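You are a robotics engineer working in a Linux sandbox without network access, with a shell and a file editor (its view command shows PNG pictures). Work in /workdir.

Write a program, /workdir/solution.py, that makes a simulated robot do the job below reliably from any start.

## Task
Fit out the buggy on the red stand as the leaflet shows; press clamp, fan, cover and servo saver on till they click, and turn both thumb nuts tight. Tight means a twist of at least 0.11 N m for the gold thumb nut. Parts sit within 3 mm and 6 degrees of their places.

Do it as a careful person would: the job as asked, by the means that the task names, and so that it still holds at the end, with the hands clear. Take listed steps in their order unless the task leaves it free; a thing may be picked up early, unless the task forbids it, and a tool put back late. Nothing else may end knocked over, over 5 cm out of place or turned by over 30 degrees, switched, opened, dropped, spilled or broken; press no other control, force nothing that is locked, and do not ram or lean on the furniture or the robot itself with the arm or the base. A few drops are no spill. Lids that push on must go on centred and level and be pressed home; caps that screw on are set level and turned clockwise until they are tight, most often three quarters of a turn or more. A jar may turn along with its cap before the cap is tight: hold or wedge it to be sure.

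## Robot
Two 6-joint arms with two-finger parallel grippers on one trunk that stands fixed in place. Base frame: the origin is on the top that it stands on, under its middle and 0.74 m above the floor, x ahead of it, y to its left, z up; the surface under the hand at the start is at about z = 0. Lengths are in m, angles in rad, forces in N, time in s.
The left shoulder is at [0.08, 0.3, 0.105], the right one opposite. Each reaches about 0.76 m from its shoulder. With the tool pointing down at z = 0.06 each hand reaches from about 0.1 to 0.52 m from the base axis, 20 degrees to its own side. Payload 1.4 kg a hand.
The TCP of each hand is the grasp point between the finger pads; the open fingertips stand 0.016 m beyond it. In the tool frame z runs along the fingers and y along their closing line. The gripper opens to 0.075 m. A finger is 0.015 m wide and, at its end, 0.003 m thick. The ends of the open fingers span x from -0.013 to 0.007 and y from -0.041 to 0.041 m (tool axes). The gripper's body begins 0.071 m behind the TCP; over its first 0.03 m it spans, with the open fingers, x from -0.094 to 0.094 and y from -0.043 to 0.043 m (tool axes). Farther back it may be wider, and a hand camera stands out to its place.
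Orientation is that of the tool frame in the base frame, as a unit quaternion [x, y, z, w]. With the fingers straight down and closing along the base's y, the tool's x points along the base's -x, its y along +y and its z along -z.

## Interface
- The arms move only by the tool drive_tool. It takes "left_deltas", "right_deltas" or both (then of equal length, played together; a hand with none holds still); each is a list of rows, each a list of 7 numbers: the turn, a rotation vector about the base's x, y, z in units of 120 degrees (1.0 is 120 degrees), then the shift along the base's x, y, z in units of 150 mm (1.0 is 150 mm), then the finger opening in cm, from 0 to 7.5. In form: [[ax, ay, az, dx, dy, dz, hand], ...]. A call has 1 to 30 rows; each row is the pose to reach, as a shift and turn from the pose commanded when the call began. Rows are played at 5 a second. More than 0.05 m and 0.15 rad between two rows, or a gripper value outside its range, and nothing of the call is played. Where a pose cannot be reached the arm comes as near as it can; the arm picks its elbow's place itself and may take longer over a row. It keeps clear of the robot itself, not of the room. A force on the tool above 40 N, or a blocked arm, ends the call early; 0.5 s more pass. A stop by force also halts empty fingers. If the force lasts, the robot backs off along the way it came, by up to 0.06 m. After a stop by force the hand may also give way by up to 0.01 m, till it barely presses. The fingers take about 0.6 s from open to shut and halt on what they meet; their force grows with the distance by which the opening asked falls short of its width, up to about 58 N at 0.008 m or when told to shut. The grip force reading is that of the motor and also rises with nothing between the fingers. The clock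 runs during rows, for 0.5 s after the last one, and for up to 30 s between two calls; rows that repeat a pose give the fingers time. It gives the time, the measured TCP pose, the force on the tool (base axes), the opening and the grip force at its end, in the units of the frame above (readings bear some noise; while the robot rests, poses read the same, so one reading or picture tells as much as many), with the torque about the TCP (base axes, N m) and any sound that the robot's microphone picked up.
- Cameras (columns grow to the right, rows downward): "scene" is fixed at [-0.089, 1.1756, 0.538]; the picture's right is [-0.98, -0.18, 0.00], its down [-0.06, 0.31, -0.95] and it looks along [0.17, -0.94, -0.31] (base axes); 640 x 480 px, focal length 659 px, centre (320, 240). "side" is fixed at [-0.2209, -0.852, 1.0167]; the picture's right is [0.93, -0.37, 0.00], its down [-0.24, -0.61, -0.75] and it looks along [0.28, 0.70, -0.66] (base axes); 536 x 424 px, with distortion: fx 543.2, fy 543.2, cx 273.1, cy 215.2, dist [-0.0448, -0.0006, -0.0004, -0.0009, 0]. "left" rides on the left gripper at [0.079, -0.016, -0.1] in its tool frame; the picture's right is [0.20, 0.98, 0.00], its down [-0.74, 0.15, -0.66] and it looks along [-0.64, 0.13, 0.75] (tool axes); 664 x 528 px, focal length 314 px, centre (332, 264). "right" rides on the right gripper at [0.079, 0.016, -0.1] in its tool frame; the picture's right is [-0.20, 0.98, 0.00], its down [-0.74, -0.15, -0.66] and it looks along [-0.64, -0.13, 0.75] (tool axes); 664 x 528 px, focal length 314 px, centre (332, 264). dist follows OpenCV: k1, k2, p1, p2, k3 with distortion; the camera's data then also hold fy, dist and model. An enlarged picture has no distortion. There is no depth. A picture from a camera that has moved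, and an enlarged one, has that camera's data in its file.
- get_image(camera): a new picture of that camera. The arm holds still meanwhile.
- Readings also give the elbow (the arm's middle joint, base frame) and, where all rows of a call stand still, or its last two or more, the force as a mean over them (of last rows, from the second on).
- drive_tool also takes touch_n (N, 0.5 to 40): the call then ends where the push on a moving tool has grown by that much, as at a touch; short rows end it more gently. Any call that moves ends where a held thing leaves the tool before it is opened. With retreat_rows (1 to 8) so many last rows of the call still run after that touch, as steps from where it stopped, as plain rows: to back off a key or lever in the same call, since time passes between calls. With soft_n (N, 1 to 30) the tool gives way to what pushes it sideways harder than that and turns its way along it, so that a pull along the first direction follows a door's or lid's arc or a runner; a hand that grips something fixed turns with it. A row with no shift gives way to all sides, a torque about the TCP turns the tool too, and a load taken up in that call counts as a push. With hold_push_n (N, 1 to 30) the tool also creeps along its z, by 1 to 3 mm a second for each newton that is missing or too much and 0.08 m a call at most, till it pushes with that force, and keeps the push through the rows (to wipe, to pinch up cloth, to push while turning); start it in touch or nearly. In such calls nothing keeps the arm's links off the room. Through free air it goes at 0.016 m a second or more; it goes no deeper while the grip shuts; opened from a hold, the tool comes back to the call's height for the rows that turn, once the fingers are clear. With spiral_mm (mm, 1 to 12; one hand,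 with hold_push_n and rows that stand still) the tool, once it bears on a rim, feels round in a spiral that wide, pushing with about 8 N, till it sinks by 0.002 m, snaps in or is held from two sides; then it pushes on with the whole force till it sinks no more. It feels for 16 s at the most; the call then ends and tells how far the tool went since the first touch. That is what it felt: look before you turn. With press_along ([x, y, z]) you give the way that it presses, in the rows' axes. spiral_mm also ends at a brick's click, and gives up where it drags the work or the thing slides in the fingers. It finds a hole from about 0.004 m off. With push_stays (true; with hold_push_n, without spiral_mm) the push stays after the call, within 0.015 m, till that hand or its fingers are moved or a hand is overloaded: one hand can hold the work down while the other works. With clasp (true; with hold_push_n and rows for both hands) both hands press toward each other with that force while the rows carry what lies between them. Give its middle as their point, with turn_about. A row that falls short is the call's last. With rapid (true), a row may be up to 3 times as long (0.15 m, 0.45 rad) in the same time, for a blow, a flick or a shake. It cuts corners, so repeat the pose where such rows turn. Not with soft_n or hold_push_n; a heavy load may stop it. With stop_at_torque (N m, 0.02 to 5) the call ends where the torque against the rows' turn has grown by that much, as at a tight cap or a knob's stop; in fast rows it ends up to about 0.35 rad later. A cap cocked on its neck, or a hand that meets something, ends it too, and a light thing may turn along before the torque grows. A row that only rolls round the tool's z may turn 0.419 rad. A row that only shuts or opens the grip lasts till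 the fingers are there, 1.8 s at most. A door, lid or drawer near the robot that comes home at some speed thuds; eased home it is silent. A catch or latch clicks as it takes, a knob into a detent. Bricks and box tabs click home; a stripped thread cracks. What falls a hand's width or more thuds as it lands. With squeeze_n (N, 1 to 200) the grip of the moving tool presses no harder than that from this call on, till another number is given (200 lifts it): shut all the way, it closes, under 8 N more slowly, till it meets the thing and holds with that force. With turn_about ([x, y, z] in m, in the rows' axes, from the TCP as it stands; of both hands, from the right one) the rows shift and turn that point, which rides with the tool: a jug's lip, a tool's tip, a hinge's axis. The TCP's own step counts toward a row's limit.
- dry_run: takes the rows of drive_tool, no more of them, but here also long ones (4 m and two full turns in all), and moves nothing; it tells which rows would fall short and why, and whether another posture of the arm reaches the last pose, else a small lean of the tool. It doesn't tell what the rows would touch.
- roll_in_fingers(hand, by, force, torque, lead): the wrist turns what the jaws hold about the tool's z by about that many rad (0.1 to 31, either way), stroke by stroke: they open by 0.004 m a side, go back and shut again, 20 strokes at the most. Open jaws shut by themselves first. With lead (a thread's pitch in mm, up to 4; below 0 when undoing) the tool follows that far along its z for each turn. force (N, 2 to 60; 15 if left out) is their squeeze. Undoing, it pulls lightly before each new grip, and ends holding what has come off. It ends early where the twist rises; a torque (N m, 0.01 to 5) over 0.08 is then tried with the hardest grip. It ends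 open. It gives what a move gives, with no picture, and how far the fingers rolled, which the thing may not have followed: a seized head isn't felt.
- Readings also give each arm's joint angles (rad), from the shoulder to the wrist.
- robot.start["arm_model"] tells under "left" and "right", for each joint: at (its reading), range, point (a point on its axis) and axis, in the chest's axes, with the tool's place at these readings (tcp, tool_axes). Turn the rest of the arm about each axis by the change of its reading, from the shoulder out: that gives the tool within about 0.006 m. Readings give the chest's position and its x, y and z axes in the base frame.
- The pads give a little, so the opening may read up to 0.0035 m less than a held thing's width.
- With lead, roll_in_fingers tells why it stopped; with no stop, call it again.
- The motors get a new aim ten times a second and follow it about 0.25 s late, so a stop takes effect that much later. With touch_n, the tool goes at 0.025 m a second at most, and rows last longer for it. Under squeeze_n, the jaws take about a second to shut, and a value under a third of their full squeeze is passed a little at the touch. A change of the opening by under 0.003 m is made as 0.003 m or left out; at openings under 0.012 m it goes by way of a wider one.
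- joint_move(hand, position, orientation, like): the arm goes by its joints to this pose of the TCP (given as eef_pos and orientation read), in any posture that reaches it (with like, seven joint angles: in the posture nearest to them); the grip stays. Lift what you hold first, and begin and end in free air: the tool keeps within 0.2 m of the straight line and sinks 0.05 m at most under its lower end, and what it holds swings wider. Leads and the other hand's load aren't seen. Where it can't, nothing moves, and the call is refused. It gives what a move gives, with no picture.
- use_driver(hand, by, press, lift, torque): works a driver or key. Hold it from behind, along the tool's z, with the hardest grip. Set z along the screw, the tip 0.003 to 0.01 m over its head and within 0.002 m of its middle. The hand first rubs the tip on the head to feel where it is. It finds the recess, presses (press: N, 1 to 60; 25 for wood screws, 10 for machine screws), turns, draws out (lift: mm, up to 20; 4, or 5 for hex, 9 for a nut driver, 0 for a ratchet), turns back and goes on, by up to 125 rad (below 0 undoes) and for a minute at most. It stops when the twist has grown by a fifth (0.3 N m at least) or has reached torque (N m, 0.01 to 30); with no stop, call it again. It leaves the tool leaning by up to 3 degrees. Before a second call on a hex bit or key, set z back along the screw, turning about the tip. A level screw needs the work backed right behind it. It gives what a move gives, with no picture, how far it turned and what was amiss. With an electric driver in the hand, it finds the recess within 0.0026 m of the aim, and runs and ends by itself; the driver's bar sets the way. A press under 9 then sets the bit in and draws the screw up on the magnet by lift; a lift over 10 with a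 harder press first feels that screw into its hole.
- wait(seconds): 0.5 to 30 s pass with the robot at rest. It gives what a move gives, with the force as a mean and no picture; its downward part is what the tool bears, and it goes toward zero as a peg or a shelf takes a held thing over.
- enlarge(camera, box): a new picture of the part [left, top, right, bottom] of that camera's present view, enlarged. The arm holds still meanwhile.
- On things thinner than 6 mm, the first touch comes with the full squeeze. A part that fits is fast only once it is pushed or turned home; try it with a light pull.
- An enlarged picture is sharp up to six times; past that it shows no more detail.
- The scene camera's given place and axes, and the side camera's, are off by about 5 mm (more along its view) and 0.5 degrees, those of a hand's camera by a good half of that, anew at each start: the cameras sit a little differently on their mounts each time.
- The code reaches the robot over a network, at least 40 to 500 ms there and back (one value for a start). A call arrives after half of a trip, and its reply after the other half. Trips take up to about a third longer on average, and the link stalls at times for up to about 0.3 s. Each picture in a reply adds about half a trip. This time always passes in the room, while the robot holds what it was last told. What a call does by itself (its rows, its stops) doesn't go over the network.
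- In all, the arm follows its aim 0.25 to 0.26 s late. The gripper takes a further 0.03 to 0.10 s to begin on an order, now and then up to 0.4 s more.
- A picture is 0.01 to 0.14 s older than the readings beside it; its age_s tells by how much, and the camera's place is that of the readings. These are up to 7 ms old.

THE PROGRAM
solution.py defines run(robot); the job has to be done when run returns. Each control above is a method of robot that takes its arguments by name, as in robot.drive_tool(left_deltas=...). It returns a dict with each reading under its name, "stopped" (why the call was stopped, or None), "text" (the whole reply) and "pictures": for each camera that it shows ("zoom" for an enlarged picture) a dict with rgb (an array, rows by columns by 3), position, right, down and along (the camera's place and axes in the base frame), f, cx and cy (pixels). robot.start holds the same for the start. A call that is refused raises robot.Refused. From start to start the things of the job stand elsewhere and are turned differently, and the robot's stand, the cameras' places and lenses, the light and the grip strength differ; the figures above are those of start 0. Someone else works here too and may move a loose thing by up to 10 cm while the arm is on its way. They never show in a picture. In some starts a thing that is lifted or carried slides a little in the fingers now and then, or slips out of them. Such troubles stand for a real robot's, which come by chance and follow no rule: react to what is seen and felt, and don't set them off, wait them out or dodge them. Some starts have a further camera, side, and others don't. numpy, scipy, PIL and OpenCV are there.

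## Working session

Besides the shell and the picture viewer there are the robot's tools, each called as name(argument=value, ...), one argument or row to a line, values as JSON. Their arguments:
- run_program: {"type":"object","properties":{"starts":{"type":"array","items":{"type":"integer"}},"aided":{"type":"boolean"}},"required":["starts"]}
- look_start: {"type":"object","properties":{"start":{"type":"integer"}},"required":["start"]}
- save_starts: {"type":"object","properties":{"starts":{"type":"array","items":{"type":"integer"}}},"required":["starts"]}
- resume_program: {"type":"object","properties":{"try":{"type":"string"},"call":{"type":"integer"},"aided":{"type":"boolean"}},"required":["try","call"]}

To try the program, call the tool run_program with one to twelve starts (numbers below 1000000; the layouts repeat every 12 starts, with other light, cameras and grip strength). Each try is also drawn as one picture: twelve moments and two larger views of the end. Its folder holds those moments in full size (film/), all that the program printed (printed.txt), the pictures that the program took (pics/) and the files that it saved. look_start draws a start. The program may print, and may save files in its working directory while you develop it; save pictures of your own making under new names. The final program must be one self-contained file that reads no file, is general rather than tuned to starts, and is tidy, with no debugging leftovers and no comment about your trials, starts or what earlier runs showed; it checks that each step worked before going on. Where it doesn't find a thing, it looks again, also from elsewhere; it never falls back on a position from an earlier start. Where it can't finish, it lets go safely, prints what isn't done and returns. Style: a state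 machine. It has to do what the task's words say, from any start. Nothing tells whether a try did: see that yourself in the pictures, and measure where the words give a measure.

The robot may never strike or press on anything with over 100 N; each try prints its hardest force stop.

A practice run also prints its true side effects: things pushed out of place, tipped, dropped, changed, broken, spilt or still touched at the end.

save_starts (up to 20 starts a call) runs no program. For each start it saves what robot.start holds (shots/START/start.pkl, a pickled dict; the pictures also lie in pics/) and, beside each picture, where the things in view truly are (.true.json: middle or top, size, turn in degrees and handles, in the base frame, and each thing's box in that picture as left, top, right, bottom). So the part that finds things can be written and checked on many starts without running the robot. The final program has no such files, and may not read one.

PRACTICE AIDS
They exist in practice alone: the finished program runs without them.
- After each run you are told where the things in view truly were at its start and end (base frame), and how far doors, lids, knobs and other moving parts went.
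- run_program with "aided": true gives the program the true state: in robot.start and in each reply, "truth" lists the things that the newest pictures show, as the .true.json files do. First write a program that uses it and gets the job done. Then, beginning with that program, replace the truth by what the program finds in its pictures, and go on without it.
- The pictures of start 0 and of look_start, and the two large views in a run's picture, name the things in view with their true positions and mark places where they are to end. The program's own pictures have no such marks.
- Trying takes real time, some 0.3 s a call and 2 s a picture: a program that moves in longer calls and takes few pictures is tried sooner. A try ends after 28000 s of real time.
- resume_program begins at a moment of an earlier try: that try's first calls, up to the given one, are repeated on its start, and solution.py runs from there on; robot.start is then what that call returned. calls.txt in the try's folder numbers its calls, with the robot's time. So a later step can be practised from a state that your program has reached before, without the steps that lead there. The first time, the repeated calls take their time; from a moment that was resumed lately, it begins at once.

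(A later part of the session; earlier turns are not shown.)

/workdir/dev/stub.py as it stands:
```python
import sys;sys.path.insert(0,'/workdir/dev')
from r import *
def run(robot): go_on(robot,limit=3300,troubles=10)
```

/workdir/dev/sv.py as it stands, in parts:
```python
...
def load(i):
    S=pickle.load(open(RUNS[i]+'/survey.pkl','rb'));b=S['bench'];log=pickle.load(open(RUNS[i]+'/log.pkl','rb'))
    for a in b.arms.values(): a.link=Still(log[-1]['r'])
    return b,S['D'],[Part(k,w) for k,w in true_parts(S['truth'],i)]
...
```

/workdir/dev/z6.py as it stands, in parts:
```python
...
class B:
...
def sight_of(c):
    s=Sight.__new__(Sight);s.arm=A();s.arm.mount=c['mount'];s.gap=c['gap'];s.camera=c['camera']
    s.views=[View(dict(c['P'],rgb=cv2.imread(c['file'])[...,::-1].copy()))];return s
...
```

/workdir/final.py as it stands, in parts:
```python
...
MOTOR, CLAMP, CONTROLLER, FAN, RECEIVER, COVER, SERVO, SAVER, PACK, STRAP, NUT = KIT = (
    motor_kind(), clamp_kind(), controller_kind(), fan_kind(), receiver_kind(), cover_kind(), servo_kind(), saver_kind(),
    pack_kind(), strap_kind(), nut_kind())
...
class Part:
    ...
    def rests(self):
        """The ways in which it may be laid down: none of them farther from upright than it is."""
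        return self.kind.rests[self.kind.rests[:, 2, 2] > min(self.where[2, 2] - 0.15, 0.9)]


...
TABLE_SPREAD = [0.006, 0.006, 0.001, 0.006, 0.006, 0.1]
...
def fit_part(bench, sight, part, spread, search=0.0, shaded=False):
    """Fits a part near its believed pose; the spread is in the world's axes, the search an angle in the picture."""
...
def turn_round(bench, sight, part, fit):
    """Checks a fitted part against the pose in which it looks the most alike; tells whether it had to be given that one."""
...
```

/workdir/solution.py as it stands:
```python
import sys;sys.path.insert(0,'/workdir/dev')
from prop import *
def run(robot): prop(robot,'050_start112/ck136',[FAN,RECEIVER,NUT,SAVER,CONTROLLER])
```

resume_program(
  try="050_start112",
  call=136,
  aided=true,
)

```text
start 112: the program ran to its end; ended at 444 s after 46 calls; force stops 0; side effects: none; picture: runs/053_start112/film.png
truly, at the start (base frame, m): silver buggy motor middle [0.417, -0.024, 0.018], turned -165.0 degrees; orange speed controller middle [0.138, 0.213, 0.012], turned -74.0 degrees; purple receiver middle [0.193, 0.297, 0.008], turned 110.0 degrees; red banded servo middle [0.112, 0.112, 0.021], turned 19.0 degrees; long stick pack middle [0.219, -0.136, 0.012], turned -152.0 degrees; blue battery strap middle [0.308, -0.226, 0.007], turned 2.0 degrees; red finned motor clamp middle [0.377, -0.158, 0.013], turned -132.0 degrees; black cooling fan middle [0.424, 0.037, 0.006], turned 70.0 degrees; white servo saver middle [0.342, 0.301, 0.006], turned 34.0 degrees; gold thumb nut middle [0.194, 0.167, 0.006], turned -55.0 degrees; gold thumb nut middle [0.11, -0.102, 0.006], turned 74.0 degrees; club address label middle [0.45, -0.358, 0.075], turned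 -90.0 degrees; label feeder middle [0.476, -0.358, 0.038], turned -90.0 degrees; front right buggy wheel middle [0.357, 0.175, 0.062], turned to -0.0 degrees (shut 0.0, open 360.0); boxed shocks middle [0.292, -0.32, 0.011], turned -90.0 degrees; boxed bearings middle [0.342, -0.398, 0.012], turned -90.0 degrees
truly, at the end (base frame, m): silver buggy motor middle [0.417, -0.024, 0.018], turned -165.0 degrees; orange speed controller middle [0.138, 0.213, 0.012], turned -74.0 degrees; purple receiver middle [0.193, 0.297, 0.008], turned 110.0 degrees; red banded servo middle [0.112, 0.112, 0.021], turned 19.0 degrees; long stick pack middle [0.219, -0.136, 0.012], turned -152.0 degrees; blue battery strap middle [0.269, -0.214, 0.007], turned 10.0 degrees; red finned motor clamp middle [0.377, -0.158, 0.013], turned -132.0 degrees; black cooling fan middle [0.424, 0.037, 0.006], turned 70.0 degrees; clear receiver cover middle [0.295, 0.213, 0.01], turned -12.0 degrees; white servo saver middle [0.342, 0.301, 0.006], turned 34.0 degrees; gold thumb nut middle [0.194, 0.167, 0.006], turned -55.0 degrees; gold thumb nut middle [0.112, -0.103, 0.006], turned 79.0 degrees; boxed shocks middle [0.292, -0.32, 0.011], turned -90.0 degrees; boxed motor middle [0.195, -0.32, 0.02], turned -90.0 degrees; rear right buggy wheel middle [0.357, -0.085, 0.062], turned to -0.0 degrees (shut 0.0, open 360.0); rear left buggy wheel middle [0.183, -0.085, 0.062], turned to -0.0 degrees (shut 0.0, open 360.0)
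truly, parts that move: front right buggy wheel turns from 0 (shut) to 360 (open) degrees: -0 at the start, -0 to -0 on the way, -0 at the end; rear left buggy wheel turns from 0 (shut) to 360 (open) degrees: -0 at the start, -0 to -0 on the way, -0 at the end; rear right buggy wheel turns from 0 (shut) to 360 (open) degrees: -0 at the start, -0 to -0 on the way, -0 at the end; front left buggy wheel turns from 0 (shut) to 360 (open) degrees: -0 at the start, -0 to -0 on the way, -0 at the end; brown spares carton left bottom flap turns from 90 (shut) to 0 (open) degrees: 0 at the start, 0 to 0 on the way, 0 at the end; brown spares carton left wall turns from 90 (shut) to 0 (open) degrees: 2 at the start, 2 to 2 on the way, 2 at the end; brown spares carton front bottom flap turns from 90 (shut) to 0 (open) degrees: 0 at the start, 0 to 0 on the way, 0 at the end
```

```bash
cd /workdir; grep -v "cand\|buggy\|lifted" runs/053_start112/out.txt | cut -c1-135 | tail -32
```

```text
136 2s SUPPORT fan inf
136 2s SUPPORT receiver inf
136 3s SUPPORT thumb nut 0
136 3s MOVE strap right 0 0 > 0 0 [-158.3 -79.1 0] 0 tip [0 0 6.0] w 11.5
139 7s part strap 0.98 605 [-0.29 -0.39 -0.49] [0.02 0.01 -0.19]
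139 7s    truth strap at [38.0 -271.0 7.0] yaw 92.0 tilt 0 | error [0.95 0.25 -0.49] -0.05
144 9s grip [-0.38 0.07 -0.47] 10.9 53.0 [-0.1 0 3.1]
147 11s load strap 0.97 422 [-1.16 0.32 0.23] [-0.13 -0.42 0.04]
149 16s load strap 0.97 402 [-0.03 -0.01 -0.03] [-0.14 -0.1 -0.08]
149 16s share [0 0 0 0 0]
158 24s landed high [0.71 -0.59 4.8 -0.09 -0.02 -0.05] [0.4 0.7 13.9]
158 24s RESULT felt something lies under the strap
161 26s PHASE take the propped strap
161 28s MOVE strap right 0 0 > 0 0 [0 -260.0 0] 0 tip [0 0 6.0] w 11.5
163 30s part strap 0.87 600 [0.04 -2.55 0.55] [-0.13 -0.01 -0.15]
163 31s part strap 0.98 621 [-0.13 2.68 -8.3] [2.17 -0.14 -0.37]
163 31s part strap 0.98 619 [-0.15 -1.57 -0.98] [0.08 -0.09 -0.23]
163 31s part strap 0.89 612 [-0.16 -12.0 -1.88] [-1.29 -0.01 0.02]
163 33s part strap 0.79 475 [-0.19 -65.7 -11.9] [-0.64 -0.19 0.12]
164 35s part strap 0.98 618 [0.17 0.06 -0.09] [0.03 -0.01 0.02]
164 35s    truth strap at [-159.0 -81.0 14.0] yaw -180.0 tilt 5 | error [1.45 0.29 -1.11] -0.26
169 38s grip [-0.18 -0.4 -0.24] 10.9 52.6 [0.4 0.1 1.3]
172 40s load strap 0.97 396 [0.24 0.16 -0.66] [-0.12 0.06 -0.21]
174 46s load strap 0.97 408 [0.05 0.03 -0.18] [0.1 0.07 0.08]
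174 46s share [0 0 0 0 0]
179 50s put down [0.15 0.86 -1.33 0.24 -0.18 0.04] [-0.2 0.3 3.3]
182 51s RESULT moved off after 0
182 51s SUPPORT servo saver inf
182 51s SUPPORT speed controller inf
182 51s END cpu 14.4 step 0
```

```bash
cd /workdir; python - <<'E'
import pickle,glob
for R in sorted(glob.glob('runs/050_*')+glob.glob('runs/048_*')):
    try: L=pickle.load(open(R+'/log.pkl','rb'))
    except Exception: continue
    last={};lines=open(R+'/out.txt').read().split('\n')
    for e in L:
        for t in (e or {}).get('r',{}).get('truth') or []:
            if 'wheel' in t['name']:
                a=t.get('turned_to',t.get('angle',t.get('value')))
                if a is None: print(t);raise SystemExit
                if t['name'] in last and abs(a-last[t['name']][0])>15:
                    mv=[l for l in lines if ' MOVE ' in l and int(l.split()[0])<e['n']][-2:]
                    print(R[-8:],t['name'],last[t['name']],'->',(a,e['n']),[m[:95] for m in mv])
                last[t['name']]=a,e['n']
E
```

```text
{'name': 'front right buggy wheel', 'centre': [0.357, 0.175, 0.062], 'moves': 'turns', 'axis': [1.0, 0.0, 0.0], 'pivot': [0.357, 0.175, 0.062], 'now': -0.0, 'shut_open': [0.0, 360.0]}
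```

```bash
cd /workdir; cat > dev/wh.py <<'E'
import pickle,glob,sys
for R in sorted(sum([glob.glob(f'/workdir/runs/{x}_*') for x in sys.argv[1:]],[])):
    try: L=pickle.load(open(R+'/log.pkl','rb'))
    except Exception: continue
    last={};lines=open(R+'/out.txt').read().split('\n')
    for e in L:
        for t in (e or {}).get('r',{}).get('truth') or []:
            if 'wheel' in t['name']:
                a=t['now']
                if t['name'] in last and abs(a-last[t['name']][0])>12:
                    mv=[l for l in lines if (' MOVE ' in l or ' rake ' in l) and last[t['name']][1]-12<int(l.split()[0])<e['n']][-3:]
                    print(R[-8:],t['name'][:11],last[t['name']],'->',(a,e['n']),*['\n      '+m[:125] for m in mv])
                last[t['name']]=a,e['n']
E
python dev/wh.py 048 050 | head -70
```

```text
start102 front left  (-0.0, 399) -> (20.5, 400) 
      394 918s MOVE cover left 7.1 12.0 > 0.92 12.0 seat 0 tip [0 0 7.0] w 45.6
start106 front left  (-2.3, 501) -> (-39.7, 502)
start106 front left  (-39.7, 502) -> (-65.7, 503)
start114 front left  (0.0, 378) -> (20.1, 379) 
      373 926s MOVE cover left 6.5 12.0 > 0.92 12.0 seat 0 tip [0 0 7.0] w 45.6
start118 front left  (-4.2, 428) -> (-58.9, 429)
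```

```bash
cd /workdir; awk '$1>=395 && $1<=432' runs/050_start118/out.txt | grep -v cand | cut -c1-150 | tail -22; echo; awk '$1>=373 && $1<=384' runs/050_start114/out.txt | grep -v cand | cut -c1-150; python - <<'E'
import pickle,numpy as np
for s,a,b in ((118,426,431),(114,377,381)):
    L=pickle.load(open(f'/workdir/runs/050_start{s}/log.pkl','rb'))
    for e in L[a:b]: print(e['n'],e['name'],[k for k in e['args']],len(e['args'].get('left_deltas',[])),e['r'].get('left_eef_pos'),e['r'].get('left_force'),e['r'].get('left_opening'))
E
```

```text
398 970s load strap 0.98 417 [-0.46 -0.07 0.69] [0.22 -0.31 -0.07]
398 970s share [0 0 0 0 0]
402 972s put down [0.62 -1.42 -1.65 -0.35 -0.04 -0.04] [-0.4 -1.1 7.0]
406 974s CHECKPOINT choose 6
406 980s rake servo [-122.9 189.1 20.5] 8.5
406 980s MOVE strap left 2.77 24.0 > 5.7 24.0 [-53.9 268.9 3.0] [-27.4 -102.4 0] tip [0 13.0 8.2] w 11.5
409 986s part strap 0.97 593 [-0.43 -0.77 -0.16] [0.01 0.04 -0.07]
409 986s    truth strap at [-275.0 -162.0 7.0] yaw 80.0 tilt 0 | error [0.18 -0.15 -0.16] -0.1
414 989s grip [0.21 0.9 0.2] 10.8 11.5 57.3 [0.6 2.8 0.8]
415 989s lifted 10.8 [0 -1 -0.2] [0.01 0.59 -2.02]
416 990s lifted 10.8 [0.5 -2.6 0.7] [-0.62 0.31 -1.12]
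417 991s lifted 10.8 [-0.2 2.2 -1.4] [0.1 0.24 -1.1]
418 991s lifted 10.8 [-1 0.2 -0.8] [0.22 0.19 -2.46]
419 992s load strap 0.97 437 [-0.67 -0.08 -0.48] [-0.11 0.4 -0.13]
423 1000s load strap 0.97 435 [-0.35 0.03 -0.27] [-0.02 0.41 0.01]
423 1000s buggy left 0.78 125 [-3.4 -1.25 1.35 -3.7 6.6 -3.1]
426 1002s raked [-5.5 -20.5 0] [-0.92 0.3 1.93 -0 0.24 -0.19] [2.3 1.3 -1.4]
427 1003s raked [-11.0 -41.0 0] [-1.09 0.46 1.79 -0.15 0.16 -0.22] [1.4 1.1 0.1]
428 1004s raked [-16.5 -61.4 0] [-7.5 7.9 1.7 1 1.18 -2.39] [0.7 3.0 -1.3]
429 1005s raked [-21.9 -81.9 0] [-4.5 2.45 2.46 0.52 0.85 -0.67] [0 1.2 -0.1]
430 1006s raked [-27.4 -102.4 0] [-0.75 0.64 1.57 0.12 0.1 -0.17] [0.6 0.7 0.5]
431 1009s aside 1.37 [-275.0 -160.0 0]

373 916s CHECKPOINT choose 5
373 926s MOVE cover left 6.5 12.0 > 0.92 12.0 seat 0 tip [0 0 7.0] w 45.6
376 930s part cover 0.89 634 [-0.39 0.28 -0.2] [-0.03 0.09 0.29]
376 930s    truth cover at [-132.0 163.0 10.0] yaw 1 tilt 0 | error [0.55 0.37 -0.7] 0.55
377 931s    REACH : row 5 (row 5: the arm would meet the robot's body; short by 0.015 m and 0.0 rad)
377 931s TROUBLE joint_move was refused: it found no way there; nothing moved
380 936s off after travel [-20.6 22.0 0.7 -23.4 -1.05 -21.3]
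384 938s buggy left 0.63 206 [-0.39 0.23 1.01 -3.8 -1.8 2.33]
384 940s part cover 0.9 423 [-2.27 5.2 0.77] [0.05 0.02 0.7]
384 941s part cover 0.15 399 [-2.33 1.02 -0.12] [-0 -0.01 0.53]
384 942s part cover 0.21 435 [-3.1 3.1 -0.06] [-0 -0 -15.1]
384 942s part cover 0.9 423 [-4.0 6.5 0.74] [0.06 0.02 13.0]
384 943s part cover 0.58 439 [0.01 0.25 -0.11] [-0.01 -0.02 4.3]
384 943s part cover 0.16 408 [-1.69 0.73 -0.01] [0 -0.01 2.93]
384 944s part cover 0.58 440 [2.27 2.58 -0.14] [-0 -0.01 11.1]
384 945s part cover 0.13 432 [-1.73 -0.81 0.01] [-0 -0.01 4.1]
384 945s part cover 0.18 377 [-0.67 2.35 0.07] [-0.01 0.01 -5.3]
384 946s part cover 0.42 405 [2.94 0.02 0.3] [0.06 -0.01 16.3]
384 947s part cover 0.28 484 [0.08 -1.3 0.29] [0 0.01 -0.6]
384 947s identified 0.74 cover
427 drive_tool ['left_deltas'] 4 [0.2141, 0.2824, 0.0248] [1.4, 1.1, 0.1] 0.0108
428 drive_tool ['left_deltas'] 4 [0.203, 0.2677, 0.0246] [0.7, 3.0, -1.3] 0.0108
429 drive_tool ['left_deltas'] 5 [0.2004, 0.2415, 0.0256] [0.0, 1.2, -0.1] 0.0108
430 drive_tool ['left_deltas'] 4 [0.1986, 0.2187, 0.0252] [0.6, 0.7, 0.5] 0.0108
431 drive_tool ['left_deltas'] 18 [0.2505, 0.3384, 0.0861] [-1.7, -1.3, -1.1] 0.0108
378 drive_tool ['left_deltas', 'squeeze_n'] 2 [0.1835, 0.2724, 0.0607] [-0.2, 0.3, 1.0] 0.0601
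379 drive_tool ['left_deltas'] 6 [0.1841, 0.2766, 0.0866] [0.7, -0.8, -1.1] 0.0601
380 drive_tool ['left_deltas'] 27 [0.196, 0.3026, 0.0857] [0.3, 0.0, 0.4] 0.0749
381 joint_move ['hand', 'position', 'orientation', 'like'] 0 [0.1963, 0.3025, 0.0857] [0.3, 1.0, -0.2] 0.0749
```

```bash
cd /workdir/dev; ls /tmp/twin*.pkl; cat > z13.py <<'E'
from z6 import *
from collections import Counter
C=Counter()
for f in sorted(glob.glob('/tmp/close_*.pkl'))[int(sys.argv[1])::2]:
  for d in pickle.load(open(f,'rb')):
    k=d['kind']
    if k not in (NUT,FAN) or d['run'].startswith('042'): continue
    s=sight_of(d);b=B(d)
    for wrong in (0,1):
        w=d['where']@k.rests[1] if wrong else d['where']
        p=Part(k,w);f=fit_part(b,s,p,TABLE_SPREAD,0.05);p.where=s.camera@f.where
        r=turn_round(b,s,p,f);C[k.name,wrong,r]+=1
        if r and not wrong: print(k.name,d['run'],d['call'],d['file'][-12:],wrong,r,round(f.score,2),f.points)
print(sorted(C.items()))
E
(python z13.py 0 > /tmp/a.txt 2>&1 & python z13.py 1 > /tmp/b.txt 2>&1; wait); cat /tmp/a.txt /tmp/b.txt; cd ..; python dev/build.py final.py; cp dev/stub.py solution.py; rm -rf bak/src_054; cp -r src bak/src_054
```

```text
/tmp/twin0.pkl
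/tmp/twin1.pkl
[(('fan', 0, False), 36), (('fan', 1, False), 7), (('fan', 1, True), 29), (('thumb nut', 0, False), 119), (('thumb nut', 1, False), 44), (('thumb nut', 1, True), 75)]
thumb nut 047_start90 785 843_zoom.png 0 True 0.68 343
[(('fan', 0, False), 30), (('fan', 1, False), 7), (('fan', 1, True), 23), (('thumb nut', 0, False), 82), (('thumb nut', 0, True), 1), (('thumb nut', 1, False), 27), (('thumb nut', 1, True), 56)]
unused global COVER
unused global _
undefined set()
3282 lines; longer than 130: []
```

run_program(
  starts=[135,136,137,138,139,140,141,142,143,144,145,146],
  aided=true,
)

```text
start 135: the program ran to its end; ended at 2374 s after 1067 calls; force stops 0; side effects: none; picture: runs/054_start135/film.png
truly, at the start (base frame, m): silver buggy motor middle [0.49, 0.076, 0.018], turned -179.0 degrees; orange speed controller middle [0.362, 0.163, 0.012], turned -133.0 degrees; purple receiver middle [0.412, 0.23, 0.008], turned -97.0 degrees; red banded servo middle [0.209, 0.221, 0.021], turned -179.0 degrees; long stick pack middle [0.348, -0.134, 0.012], turned 48.0 degrees; blue battery strap middle [0.199, -0.113, 0.007], turned 98.0 degrees; black cooling fan middle [0.482, 0.179, 0.006], turned -144.0 degrees; clear receiver cover middle [0.111, 0.157, 0.01], turned 55.0 degrees; white servo saver middle [0.146, 0.067, 0.006], turned 165.0 degrees; gold thumb nut middle [0.423, 0.015, 0.006], turned 0.0 degrees; gold thumb nut middle [0.463, -0.11, 0.006], turned -52.0 degrees; boxed shocks middle [0.342, -0.32, 0.011], turned -90.0 degrees; club address label middle [0.5, -0.358, 0.075], turned -90.0 degrees; front right buggy wheel middle [0.407, 0.175, 0.062], turned to -0.0 degrees (shut 0.0, open 360.0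); boxed bearings middle [0.392, -0.398, 0.012], turned -90.0 degrees; boxed pinions middle [0.325, -0.398, 0.01], turned -90.0 degrees
truly, at the end (base frame, m): silver buggy motor middle [0.354, -0.023, 0.063], turned 0.0 degrees; orange speed controller middle [0.352, 0.028, 0.055], turned 90.0 degrees; purple receiver middle [0.352, 0.076, 0.051], turned -90.0 degrees; red banded servo middle [0.351, 0.121, 0.064], turned -90.0 degrees; long stick pack middle [0.285, 0.044, 0.055], turned -90.0 degrees; blue battery strap middle [0.284, 0.045, 0.074], turned -90.0 degrees; red finned motor clamp middle [0.35, -0.023, 0.077], turned -90.0 degrees; black cooling fan middle [0.352, 0.028, 0.069], turned -90.0 degrees; clear receiver cover middle [0.352, 0.076, 0.053], turned 90.0 degrees; white servo saver middle [0.341, 0.129, 0.086], turned -90.0 degrees; gold thumb nut middle [0.284, -0.035, 0.076], turned -102.0 degrees; gold thumb nut middle [0.283, 0.125, 0.076], turned -162.0 degrees; brown spares carton left bottom flap middle [0.25, -0.535, 0.008], turned to 0.0 degrees (shut 90.0, open 0.0); boxed servo middle [0.242, -0.398, 0.013], turned -90.0 degrees; brown spares carton left wall middle [0.332, -0.535, 0.008], turned to 2.0 degrees (shut 90.0, open 0.0); brown spares carton middle [0.332, -0.565, 0.002], turned -90.0 degrees
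truly, parts that move: front right buggy wheel turns from 0 (shut) to 360 (open) degrees: -0 at the start, -0 to -0 on the way, -0 at the end; front left buggy wheel turns from 0 (shut) to 360 (open) degrees: -0 at the start, -0 to -0 on the way, -0 at the end; brown spares carton left bottom flap turns from 90 (shut) to 0 (open) degrees: 0 at the start, 0 to 0 on the way, 0 at the end; rear right buggy wheel turns from 0 (shut) to 360 (open) degrees: -0 at the start, -0 to -0 on the way, 0 at the end; rear left buggy wheel turns from 0 (shut) to 360 (open) degrees: -0 at the start, -0 to -0 on the way, -0 at the end; brown spares carton left wall turns from 90 (shut) to 0 (open) degrees: 2 at the start, 2 to 2 on the way, 2 at the end; brown spares carton front bottom flap turns from 90 (shut) to 0 (open) degrees: 0 at the start, 0 to 0 on the way, 0 at the end
  635 s: the motor is fitted
  756 s: the clamp is fitted
  946 s: setback, as the left arm stopped: stopped in row 4 (left hand): the held thing left the tool; the commanded pose is now the measured one
 1055 s: the speed controller is fitted
 1111 s: the fan is fitted
 1164 s: the receiver is fitted
 1217 s: the cover is fitted
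 1312 s: the servo is fitted
 1360 s: the servo saver is fitted
 1561 s: the pack is fitted
 1607 s: the strap is fitted
 2020 s: the thumb nut is fitted
 2368 s: the thumb nut is fitted
 2373 s: 12 of 12 parts are fitted

start 136: the program ran to its end; ended at 2272 s after 1177 calls; force stops 0; side effects: none; picture: runs/054_start136/film.png
truly, at the start (base frame, m): silver buggy motor middle [0.417, -0.024, 0.018], turned -165.0 degrees; orange speed controller middle [0.138, 0.213, 0.012], turned -74.0 degrees; purple receiver middle [0.193, 0.297, 0.008], turned 110.0 degrees; red banded servo middle [0.112, 0.112, 0.021], turned 19.0 degrees; long stick pack middle [0.219, -0.136, 0.012], turned -152.0 degrees; blue battery strap middle [0.308, -0.226, 0.007], turned 2.0 degrees; red finned motor clamp middle [0.377, -0.158, 0.013], turned -132.0 degrees; black cooling fan middle [0.424, 0.037, 0.006], turned 70.0 degrees; clear receiver cover middle [0.295, 0.213, 0.01], turned -12.0 degrees; white servo saver middle [0.342, 0.301, 0.006], turned 34.0 degrees; gold thumb nut middle [0.194, 0.167, 0.006], turned -55.0 degrees; gold thumb nut middle [0.11, -0.102, 0.006], turned 74.0 degrees; club address label middle [0.45, -0.358, 0.075], turned -90.0 degrees; label feeder middle [0.476, -0.358, 0.038], turned -90.0 degrees; front right buggy wheel middle [0.357, 0.175, 0.062], turned to -0.0 degrees (shut 0.0, open 360.0); boxed shocks middle [0.292, -0.32, 0.011], turned -90.0 degrees
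truly, at the end (base frame, m): silver buggy motor middle [0.303, -0.023, 0.063], turned 0.0 degrees; orange speed controller middle [0.302, 0.027, 0.055], turned 90.0 degrees; purple receiver middle [0.302, 0.075, 0.051], turned -90.0 degrees; red banded servo middle [0.302, 0.12, 0.064], turned -90.0 degrees; long stick pack middle [0.235, 0.044, 0.055], turned -90.0 degrees; blue battery strap middle [0.235, 0.045, 0.074], turned -90.0 degrees; red finned motor clamp middle [0.3, -0.024, 0.077], turned -90.0 degrees; black cooling fan middle [0.302, 0.027, 0.069], turned 0.0 degrees; clear receiver cover middle [0.302, 0.075, 0.053], turned -90.0 degrees; white servo saver middle [0.292, 0.129, 0.086], turned -91.0 degrees; gold thumb nut middle [0.234, 0.124, 0.076], turned 165.0 degrees; gold thumb nut middle [0.234, -0.036, 0.076], turned 50.0 degrees; brown spares carton left bottom flap middle [0.2, -0.535, 0.008], turned to 0.0 degrees (shut 90.0, open 0.0); brown spares carton left wall middle [0.282, -0.535, 0.008], turned to 2.0 degrees (shut 90.0, open 0.0); boxed servo middle [0.192, -0.398, 0.013], turned -90.0 degrees; brown spares carton front bottom flap middle [0.196, -0.565, 0.002], turned to 0.0 degrees (shut 90.0, open 0.0)
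truly, parts that move: front right buggy wheel turns from 0 (shut) to 360 (open) degrees: -0 at the start, -0 to -0 on the way, 0 at the end; front left buggy wheel turns from 0 (shut) to 360 (open) degrees: -0 at the start, -0 to -0 on the way, 0 at the end; rear right buggy wheel turns from 0 (shut) to 360 (open) degrees: -0 at the start, -0 to -0 on the way, 0 at the end; rear left buggy wheel turns from 0 (shut) to 360 (open) degrees: -0 at the start, -0 to -0 on the way, 0 at the end; brown spares carton left bottom flap turns from 90 (shut) to 0 (open) degrees: 0 at the start, 0 to 0 on the way, 0 at the end; brown spares carton left wall turns from 90 (shut) to 0 (open) degrees: 2 at the start, 2 to 2 on the way, 2 at the end; brown spares carton front bottom flap turns from 90 (shut) to 0 (open) degrees: 0 at the start, 0 to 0 on the way, 0 at the end
  412 s: the motor is fitted
  531 s: the clamp is fitted
  584 s: setback, as the left arm stopped: a pose was out of reach
  689 s: setback, as the strap is not where it was
  902 s: setback, as there is no way to take the speed controller
 1048 s: the speed controller is fitted
 1099 s: the fan is fitted
 1140 s: the receiver is fitted
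 1228 s: the cover is fitted
 1270 s: the servo is fitted
 1321 s: the servo saver is fitted
 1594 s: the pack is fitted
 1705 s: the strap is fitted
 1995 s: the thumb nut is fitted
 2266 s: the thumb nut is fitted
 2272 s: 12 of 12 parts are fitted

start 137: the program ran to its end; ended at 1937 s after 936 calls; force stops 0; side effects: none; picture: runs/054_start137/film.png
truly, at the start (base frame, m): silver buggy motor middle [0.143, 0.093, 0.018], turned -133.0 degrees; orange speed controller middle [0.126, 0.421, 0.012], turned 117.0 degrees; purple receiver middle [0.438, 0.422, 0.008], turned 106.0 degrees; red banded servo middle [0.359, 0.453, 0.021], turned 141.0 degrees; long stick pack middle [0.368, 0.073, 0.012], turned -10.0 degrees; blue battery strap middle [0.327, -0.099, 0.007], turned 2.0 degrees; red finned motor clamp middle [0.405, -0.01, 0.013], turned 121.0 degrees; black cooling fan middle [0.138, 0.229, 0.006], turned 86.0 degrees; clear receiver cover middle [0.191, 0.328, 0.01], turned 161.0 degrees; white servo saver middle [0.375, 0.396, 0.006], turned 6.0 degrees; gold thumb nut middle [0.317, 0.323, 0.006], turned -103.0 degrees; gold thumb nut middle [0.419, 0.306, 0.006], turned 128.0 degrees; front right buggy wheel middle [0.407, 0.325, 0.062], turned to -0.0 degrees (shut 0.0, open 360.0); boxed bearings middle [0.392, -0.248, 0.012], turned -90.0 degrees; buggy chassis middle [0.32, 0.204, 0.076], turned -90.0 degrees; club address label middle [0.5, -0.208, 0.075], turned -90.0 degrees
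truly, at the end (base frame, m): silver buggy motor middle [0.354, 0.127, 0.063], turned 1.0 degrees; orange speed controller middle [0.352, 0.178, 0.055], turned 90.0 degrees; purple receiver middle [0.351, 0.226, 0.051], turned -90.0 degrees; red banded servo middle [0.351, 0.271, 0.064], turned -90.0 degrees; long stick pack middle [0.283, 0.195, 0.055], turned -90.0 degrees; blue battery strap middle [0.284, 0.196, 0.074], turned 90.0 degrees; red finned motor clamp middle [0.35, 0.127, 0.077], turned -89.0 degrees; black cooling fan middle [0.352, 0.178, 0.069], turned -179.0 degrees; clear receiver cover middle [0.352, 0.226, 0.053], turned 90.0 degrees; white servo saver middle [0.341, 0.279, 0.086], turned -90.0 degrees; gold thumb nut middle [0.284, 0.275, 0.076], turned -125.0 degrees; gold thumb nut middle [0.284, 0.115, 0.076], turned 85.0 degrees; front left buggy wheel middle [0.233, 0.325, 0.062], turned to -0.0 degrees (shut 0.0, open 360.0); brown spares carton back bottom flap middle [0.246, -0.555, 0.011], turned to 0.0 degrees (shut 90.0, open 0.0); brown spares carton back wall middle [0.332, -0.555, 0.011], turned to 178.0 degrees (shut 90.0, open 0.0); brown spares carton front bottom flap middle [0.246, -0.415, 0.002], turned to 0.0 degrees (shut 90.0, open 0.0)
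truly, parts that move: front right buggy wheel turns from 0 (shut) to 360 (open) degrees: -0 at the start, -0 to -0 on the way, -0 at the end; front left buggy wheel turns from 0 (shut) to 360 (open) degrees: -0 at the start, -0 to -0 on the way, -0 at the end; rear right buggy wheel turns from 0 (shut) to 360 (open) degrees: -0 at the start, -0 to -0 on the way, 0 at the end; rear left buggy wheel turns from 0 (shut) to 360 (open) degrees: -0 at the start, -1 to -0 on the way, -1 at the end; brown spares carton back bottom flap turns from 90 (shut) to 0 (open) degrees: 0 at the start, 0 to 0 on the way, 0 at the end; brown spares carton back wall turns from 90 (shut) to 0 (open) degrees: 178 at the start, 178 to 178 on the way, 178 at the end; brown spares carton front bottom flap turns from 90 (shut) to 0 (open) degrees: 0 at the start, 0 to 0 on the way, 0 at the end
  399 s: the motor is fitted
  411 s: setback, as the clamp is not where it was
  526 s: the clamp is fitted
  588 s: the speed controller is fitted
  638 s: the fan is fitted
  684 s: the receiver is fitted
  864 s: setback, as the cover does not go into its place
  924 s: the cover is fitted
 1012 s: the servo is fitted
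 1060 s: the servo saver is fitted
 1204 s: the pack is fitted
 1362 s: the strap is fitted
 1668 s: the thumb nut is fitted
 1932 s: the thumb nut is fitted
 1937 s: 12 of 12 parts are fitted

start 138: the program ran to its end; ended at 2132 s after 1033 calls; force stops 0; side effects: none; picture: runs/054_start138/film.png
truly, at the start (base frame, m): silver buggy motor middle [0.585, -0.146, 0.018], turned -88.0 degrees; orange speed controller middle [0.414, 0.293, 0.012], turned 170.0 degrees; purple receiver middle [0.306, 0.354, 0.008], turned 123.0 degrees; red banded servo middle [0.277, 0.3, 0.021], turned 110.0 degrees; long stick pack middle [0.208, -0.085, 0.012], turned -11.0 degrees; blue battery strap middle [0.243, -0.189, 0.007], turned 21.0 degrees; red finned motor clamp middle [0.444, 0.004, 0.013], turned 58.0 degrees; black cooling fan middle [0.427, 0.097, 0.006], turned 42.0 degrees; clear receiver cover middle [0.188, 0.258, 0.01], turned -89.0 degrees; white servo saver middle [0.186, 0.16, 0.006], turned 58.0 degrees; gold thumb nut middle [0.272, 0.201, 0.006], turned 105.0 degrees; front right buggy wheel middle [0.407, 0.225, 0.062], turned to -0.0 degrees (shut 0.0, open 360.0); club address label middle [0.5, -0.308, 0.075], turned -90.0 degrees; boxed bearings middle [0.392, -0.348, 0.012], turned -90.0 degrees; boxed shocks middle [0.342, -0.27, 0.011], turned -90.0 degrees; boxed pinions middle [0.325, -0.348, 0.01], turned -90.0 degrees
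truly, at the end (base frame, m): silver buggy motor middle [0.353, 0.028, 0.063], turned 1.0 degrees; orange speed controller middle [0.351, 0.078, 0.055], turned 90.0 degrees; purple receiver middle [0.352, 0.127, 0.051], turned -90.0 degrees; red banded servo middle [0.351, 0.171, 0.064], turned -90.0 degrees; long stick pack middle [0.284, 0.096, 0.055], turned -90.0 degrees; blue battery strap middle [0.284, 0.096, 0.074], turned 90.0 degrees; red finned motor clamp middle [0.35, 0.027, 0.077], turned 90.0 degrees; black cooling fan middle [0.351, 0.078, 0.069], turned 0.0 degrees; clear receiver cover middle [0.352, 0.126, 0.053], turned 90.0 degrees; white servo saver middle [0.341, 0.179, 0.086], turned -90.0 degrees; gold thumb nut middle [0.284, 0.175, 0.076], turned -53.0 degrees; gold thumb nut middle [0.284, 0.015, 0.076], turned -25.0 degrees; brown spares carton left bottom flap middle [0.25, -0.485, 0.008], turned to 0.0 degrees (shut 90.0, open 0.0); brown spares carton front bottom flap middle [0.246, -0.515, 0.002], turned to 0.0 degrees (shut 90.0, open 0.0); brown spares carton left wall middle [0.332, -0.485, 0.008], turned to 2.0 degrees (shut 90.0, open 0.0); brown spares carton middle [0.332, -0.515, 0.002], turned -90.0 degrees
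truly, parts that move: front right buggy wheel turns from 0 (shut) to 360 (open) degrees: -0 at the start, -0 to -0 on the way, -0 at the end; front left buggy wheel turns from 0 (shut) to 360 (open) degrees: -0 at the start, -0 to -0 on the way, -0 at the end; rear right buggy wheel turns from 0 (shut) to 360 (open) degrees: -0 at the start, -0 to -0 on the way, 0 at the end; rear left buggy wheel turns from 0 (shut) to 360 (open) degrees: -0 at the start, -0 to -0 on the way, -0 at the end; brown spares carton left bottom flap turns from 90 (shut) to 0 (open) degrees: 0 at the start, 0 to 0 on the way, 0 at the end; brown spares carton front bottom flap turns from 90 (shut) to 0 (open) degrees: 0 at the start, 0 to 0 on the way, 0 at the end; brown spares carton left wall turns from 90 (shut) to 0 (open) degrees: 2 at the start, 2 to 2 on the way, 2 at the end; brown spares carton back bottom flap turns from 90 (shut) to 0 (open) degrees: 0 at the start, 0 to 0 on the way, 0 at the end
  533 s: the motor is fitted
  669 s: the clamp is fitted
  723 s: the speed controller is fitted
  778 s: the fan is fitted
  832 s: the receiver is fitted
  849 s: setback, as the left arm stopped: a pose was out of reach
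 1024 s: the cover is fitted
 1113 s: the servo is fitted
 1167 s: the servo saver is fitted
 1284 s: the pack is fitted
 1556 s: the strap is fitted
 1844 s: the thumb nut is fitted
 2127 s: the thumb nut is fitted
 2132 s: 12 of 12 parts are fitted

start 139: the program ran to its end; ended at 2075 s after 957 calls; force stops 0; side effects: none; picture: runs/054_start139/film.png
truly, at the start (base frame, m): silver buggy motor middle [0.359, 0.091, 0.018], turned 157.0 degrees; orange speed controller middle [0.081, 0.531, 0.012], turned 8.0 degrees; purple receiver middle [0.217, 0.322, 0.008], turned 81.0 degrees; red banded servo middle [0.454, 0.617, 0.021], turned -88.0 degrees; long stick pack middle [0.204, 0.087, 0.012], turned 1.0 degrees; blue battery strap middle [0.365, 0.015, 0.007], turned -6.0 degrees; red finned motor clamp middle [0.509, 0.189, 0.013], turned 132.0 degrees; black cooling fan middle [0.453, 0.311, 0.006], turned 99.0 degrees; clear receiver cover middle [0.554, 0.563, 0.01], turned 123.0 degrees; white servo saver middle [0.384, 0.179, 0.006], turned -169.0 degrees; gold thumb nut middle [0.287, 0.453, 0.006], turned -101.0 degrees; gold thumb nut middle [0.45, 0.227, 0.006], turned 0.0 degrees; buggy chassis middle [0.32, 0.304, 0.076], turned -90.0 degrees; brown spares carton left top flap middle [0.414, -0.285, 0.008], turned to 0.0 degrees (shut 90.0, open 0.0); brown spares carton front top flap middle [0.418, -0.315, 0.002], turned to 0.0 degrees (shut 90.0, open 0.0); brown spares carton left wall middle [0.332, -0.285, 0.008], turned to 2.0 degrees (shut 90.0, open 0.0)
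truly, at the end (base frame, m): silver buggy motor middle [0.353, 0.227, 0.063], turned -1.0 degrees; orange speed controller middle [0.352, 0.278, 0.055], turned -90.0 degrees; purple receiver middle [0.351, 0.326, 0.051], turned -90.0 degrees; red banded servo middle [0.351, 0.371, 0.064], turned -90.0 degrees; long stick pack middle [0.283, 0.295, 0.055], turned -90.0 degrees; blue battery strap middle [0.284, 0.296, 0.074], turned -90.0 degrees; red finned motor clamp middle [0.349, 0.227, 0.077], turned -90.0 degrees; black cooling fan middle [0.352, 0.278, 0.069], turned -180.0 degrees; clear receiver cover middle [0.352, 0.326, 0.053], turned -90.0 degrees; white servo saver middle [0.342, 0.379, 0.086], turned -92.0 degrees; gold thumb nut middle [0.284, 0.375, 0.076], turned -157.0 degrees; gold thumb nut middle [0.283, 0.215, 0.076], turned -11.0 degrees; front left buggy wheel middle [0.233, 0.425, 0.062], turned to -0.0 degrees (shut 0.0, open 360.0); brown spares carton back bottom flap middle [0.246, -0.455, 0.011], turned to 0.0 degrees (shut 90.0, open 0.0); front right buggy wheel middle [0.407, 0.425, 0.062], turned to -0.0 degrees (shut 0.0, open 360.0); brown spares carton back wall middle [0.332, -0.455, 0.011], turned to 178.0 degrees (shut 90.0, open 0.0)
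truly, parts that move: brown spares carton left top flap turns from 90 (shut) to 0 (open) degrees: 0 at the start, 0 to 0 on the way, 0 at the end; brown spares carton front top flap turns from 90 (shut) to 0 (open) degrees: 0 at the start, 0 to 0 on the way, 0 at the end; brown spares carton left wall turns from 90 (shut) to 0 (open) degrees: 2 at the start, 2 to 2 on the way, 2 at the end; rear right buggy wheel turns from 0 (shut) to 360 (open) degrees: -0 at the start, -0 to -0 on the way, -0 at the end; front right buggy wheel turns from 0 (shut) to 360 (open) degrees: -0 at the start, -0 to -0 on the way, -0 at the end; rear left buggy wheel turns from 0 (shut) to 360 (open) degrees: -0 at the start, -0 to -0 on the way, -0 at the end; front left buggy wheel turns from 0 (shut) to 360 (open) degrees: -0 at the start, -0 to -0 on the way, -0 at the end; brown spares carton back bottom flap turns from 90 (shut) to 0 (open) degrees: 0 at the start, 0 to 0 on the way, 0 at the end
  414 s: setback, as the left arm stopped: stopped in row 1 (left hand): the held thing left the tool; the commanded pose is now the measured one
  508 s: the motor is fitted
  642 s: the clamp is fitted
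  697 s: the speed controller is fitted
  747 s: the fan is fitted
  876 s: setback, as the strap is not where it was
 1011 s: the receiver is fitted
 1114 s: the cover is fitted
 1169 s: the servo is fitted
 1325 s: the servo saver is fitted
 1392 s: the pack is fitted
 1442 s: the strap is fitted
 1722 s: the thumb nut is fitted
 2069 s: the thumb nut is fitted
 2075 s: 12 of 12 parts are fitted

start 140: the program ran to its end; ended at 1871 s after 886 calls; force stops 0; side effects: none; picture: runs/054_start140/film.png
truly, at the start (base frame, m): silver buggy motor middle [0.438, -0.06, 0.018], turned 67.0 degrees; orange speed controller middle [0.424, 0.298, 0.012], turned 41.0 degrees; purple receiver middle [0.434, 0.372, 0.008], turned -144.0 degrees; red banded servo middle [0.464, 0.083, 0.021], turned 83.0 degrees; long stick pack middle [0.34, -0.095, 0.012], turned -70.0 degrees; blue battery strap middle [0.187, -0.148, 0.007], turned -19.0 degrees; red finned motor clamp middle [0.529, -0.171, 0.013], turned -120.0 degrees; black cooling fan middle [0.119, 0.233, 0.006], turned -172.0 degrees; clear receiver cover middle [0.177, -0.053, 0.01], turned 113.0 degrees; white servo saver middle [0.434, 0.227, 0.006], turned -6.0 degrees; gold thumb nut middle [0.225, 0.103, 0.006], turned -11.0 degrees; gold thumb nut middle [0.327, -0.193, 0.006], turned -87.0 degrees; front right buggy wheel middle [0.407, 0.225, 0.062], turned to -0.0 degrees (shut 0.0, open 360.0); club address label middle [0.5, -0.308, 0.075], turned -90.0 degrees; boxed bearings middle [0.392, -0.348, 0.012], turned -90.0 degrees; boxed shocks middle [0.342, -0.27, 0.011], turned -90.0 degrees
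truly, at the end (base frame, m): silver buggy motor middle [0.354, 0.026, 0.063], turned 0.0 degrees; orange speed controller middle [0.351, 0.077, 0.055], turned -90.0 degrees; purple receiver middle [0.351, 0.125, 0.051], turned -90.0 degrees; red banded servo middle [0.351, 0.17, 0.064], turned -90.0 degrees; long stick pack middle [0.285, 0.095, 0.055], turned -90.0 degrees; blue battery strap middle [0.283, 0.095, 0.074], turned -90.0 degrees; red finned motor clamp middle [0.35, 0.026, 0.077], turned -90.0 degrees; black cooling fan middle [0.351, 0.077, 0.069], turned -89.0 degrees; clear receiver cover middle [0.352, 0.125, 0.053], turned -90.0 degrees; white servo saver middle [0.341, 0.178, 0.086], turned -90.0 degrees; gold thumb nut middle [0.284, 0.014, 0.076], turned -119.0 degrees; gold thumb nut middle [0.283, 0.174, 0.076], turned -124.0 degrees; brown spares carton left bottom flap middle [0.25, -0.485, 0.008], turned to 0.0 degrees (shut 90.0, open 0.0); brown spares carton front bottom flap middle [0.246, -0.515, 0.002], turned to 0.0 degrees (shut 90.0, open 0.0); brown spares carton left wall middle [0.332, -0.485, 0.008], turned to 2.0 degrees (shut 90.0, open 0.0); brown spares carton middle [0.332, -0.515, 0.002], turned -90.0 degrees
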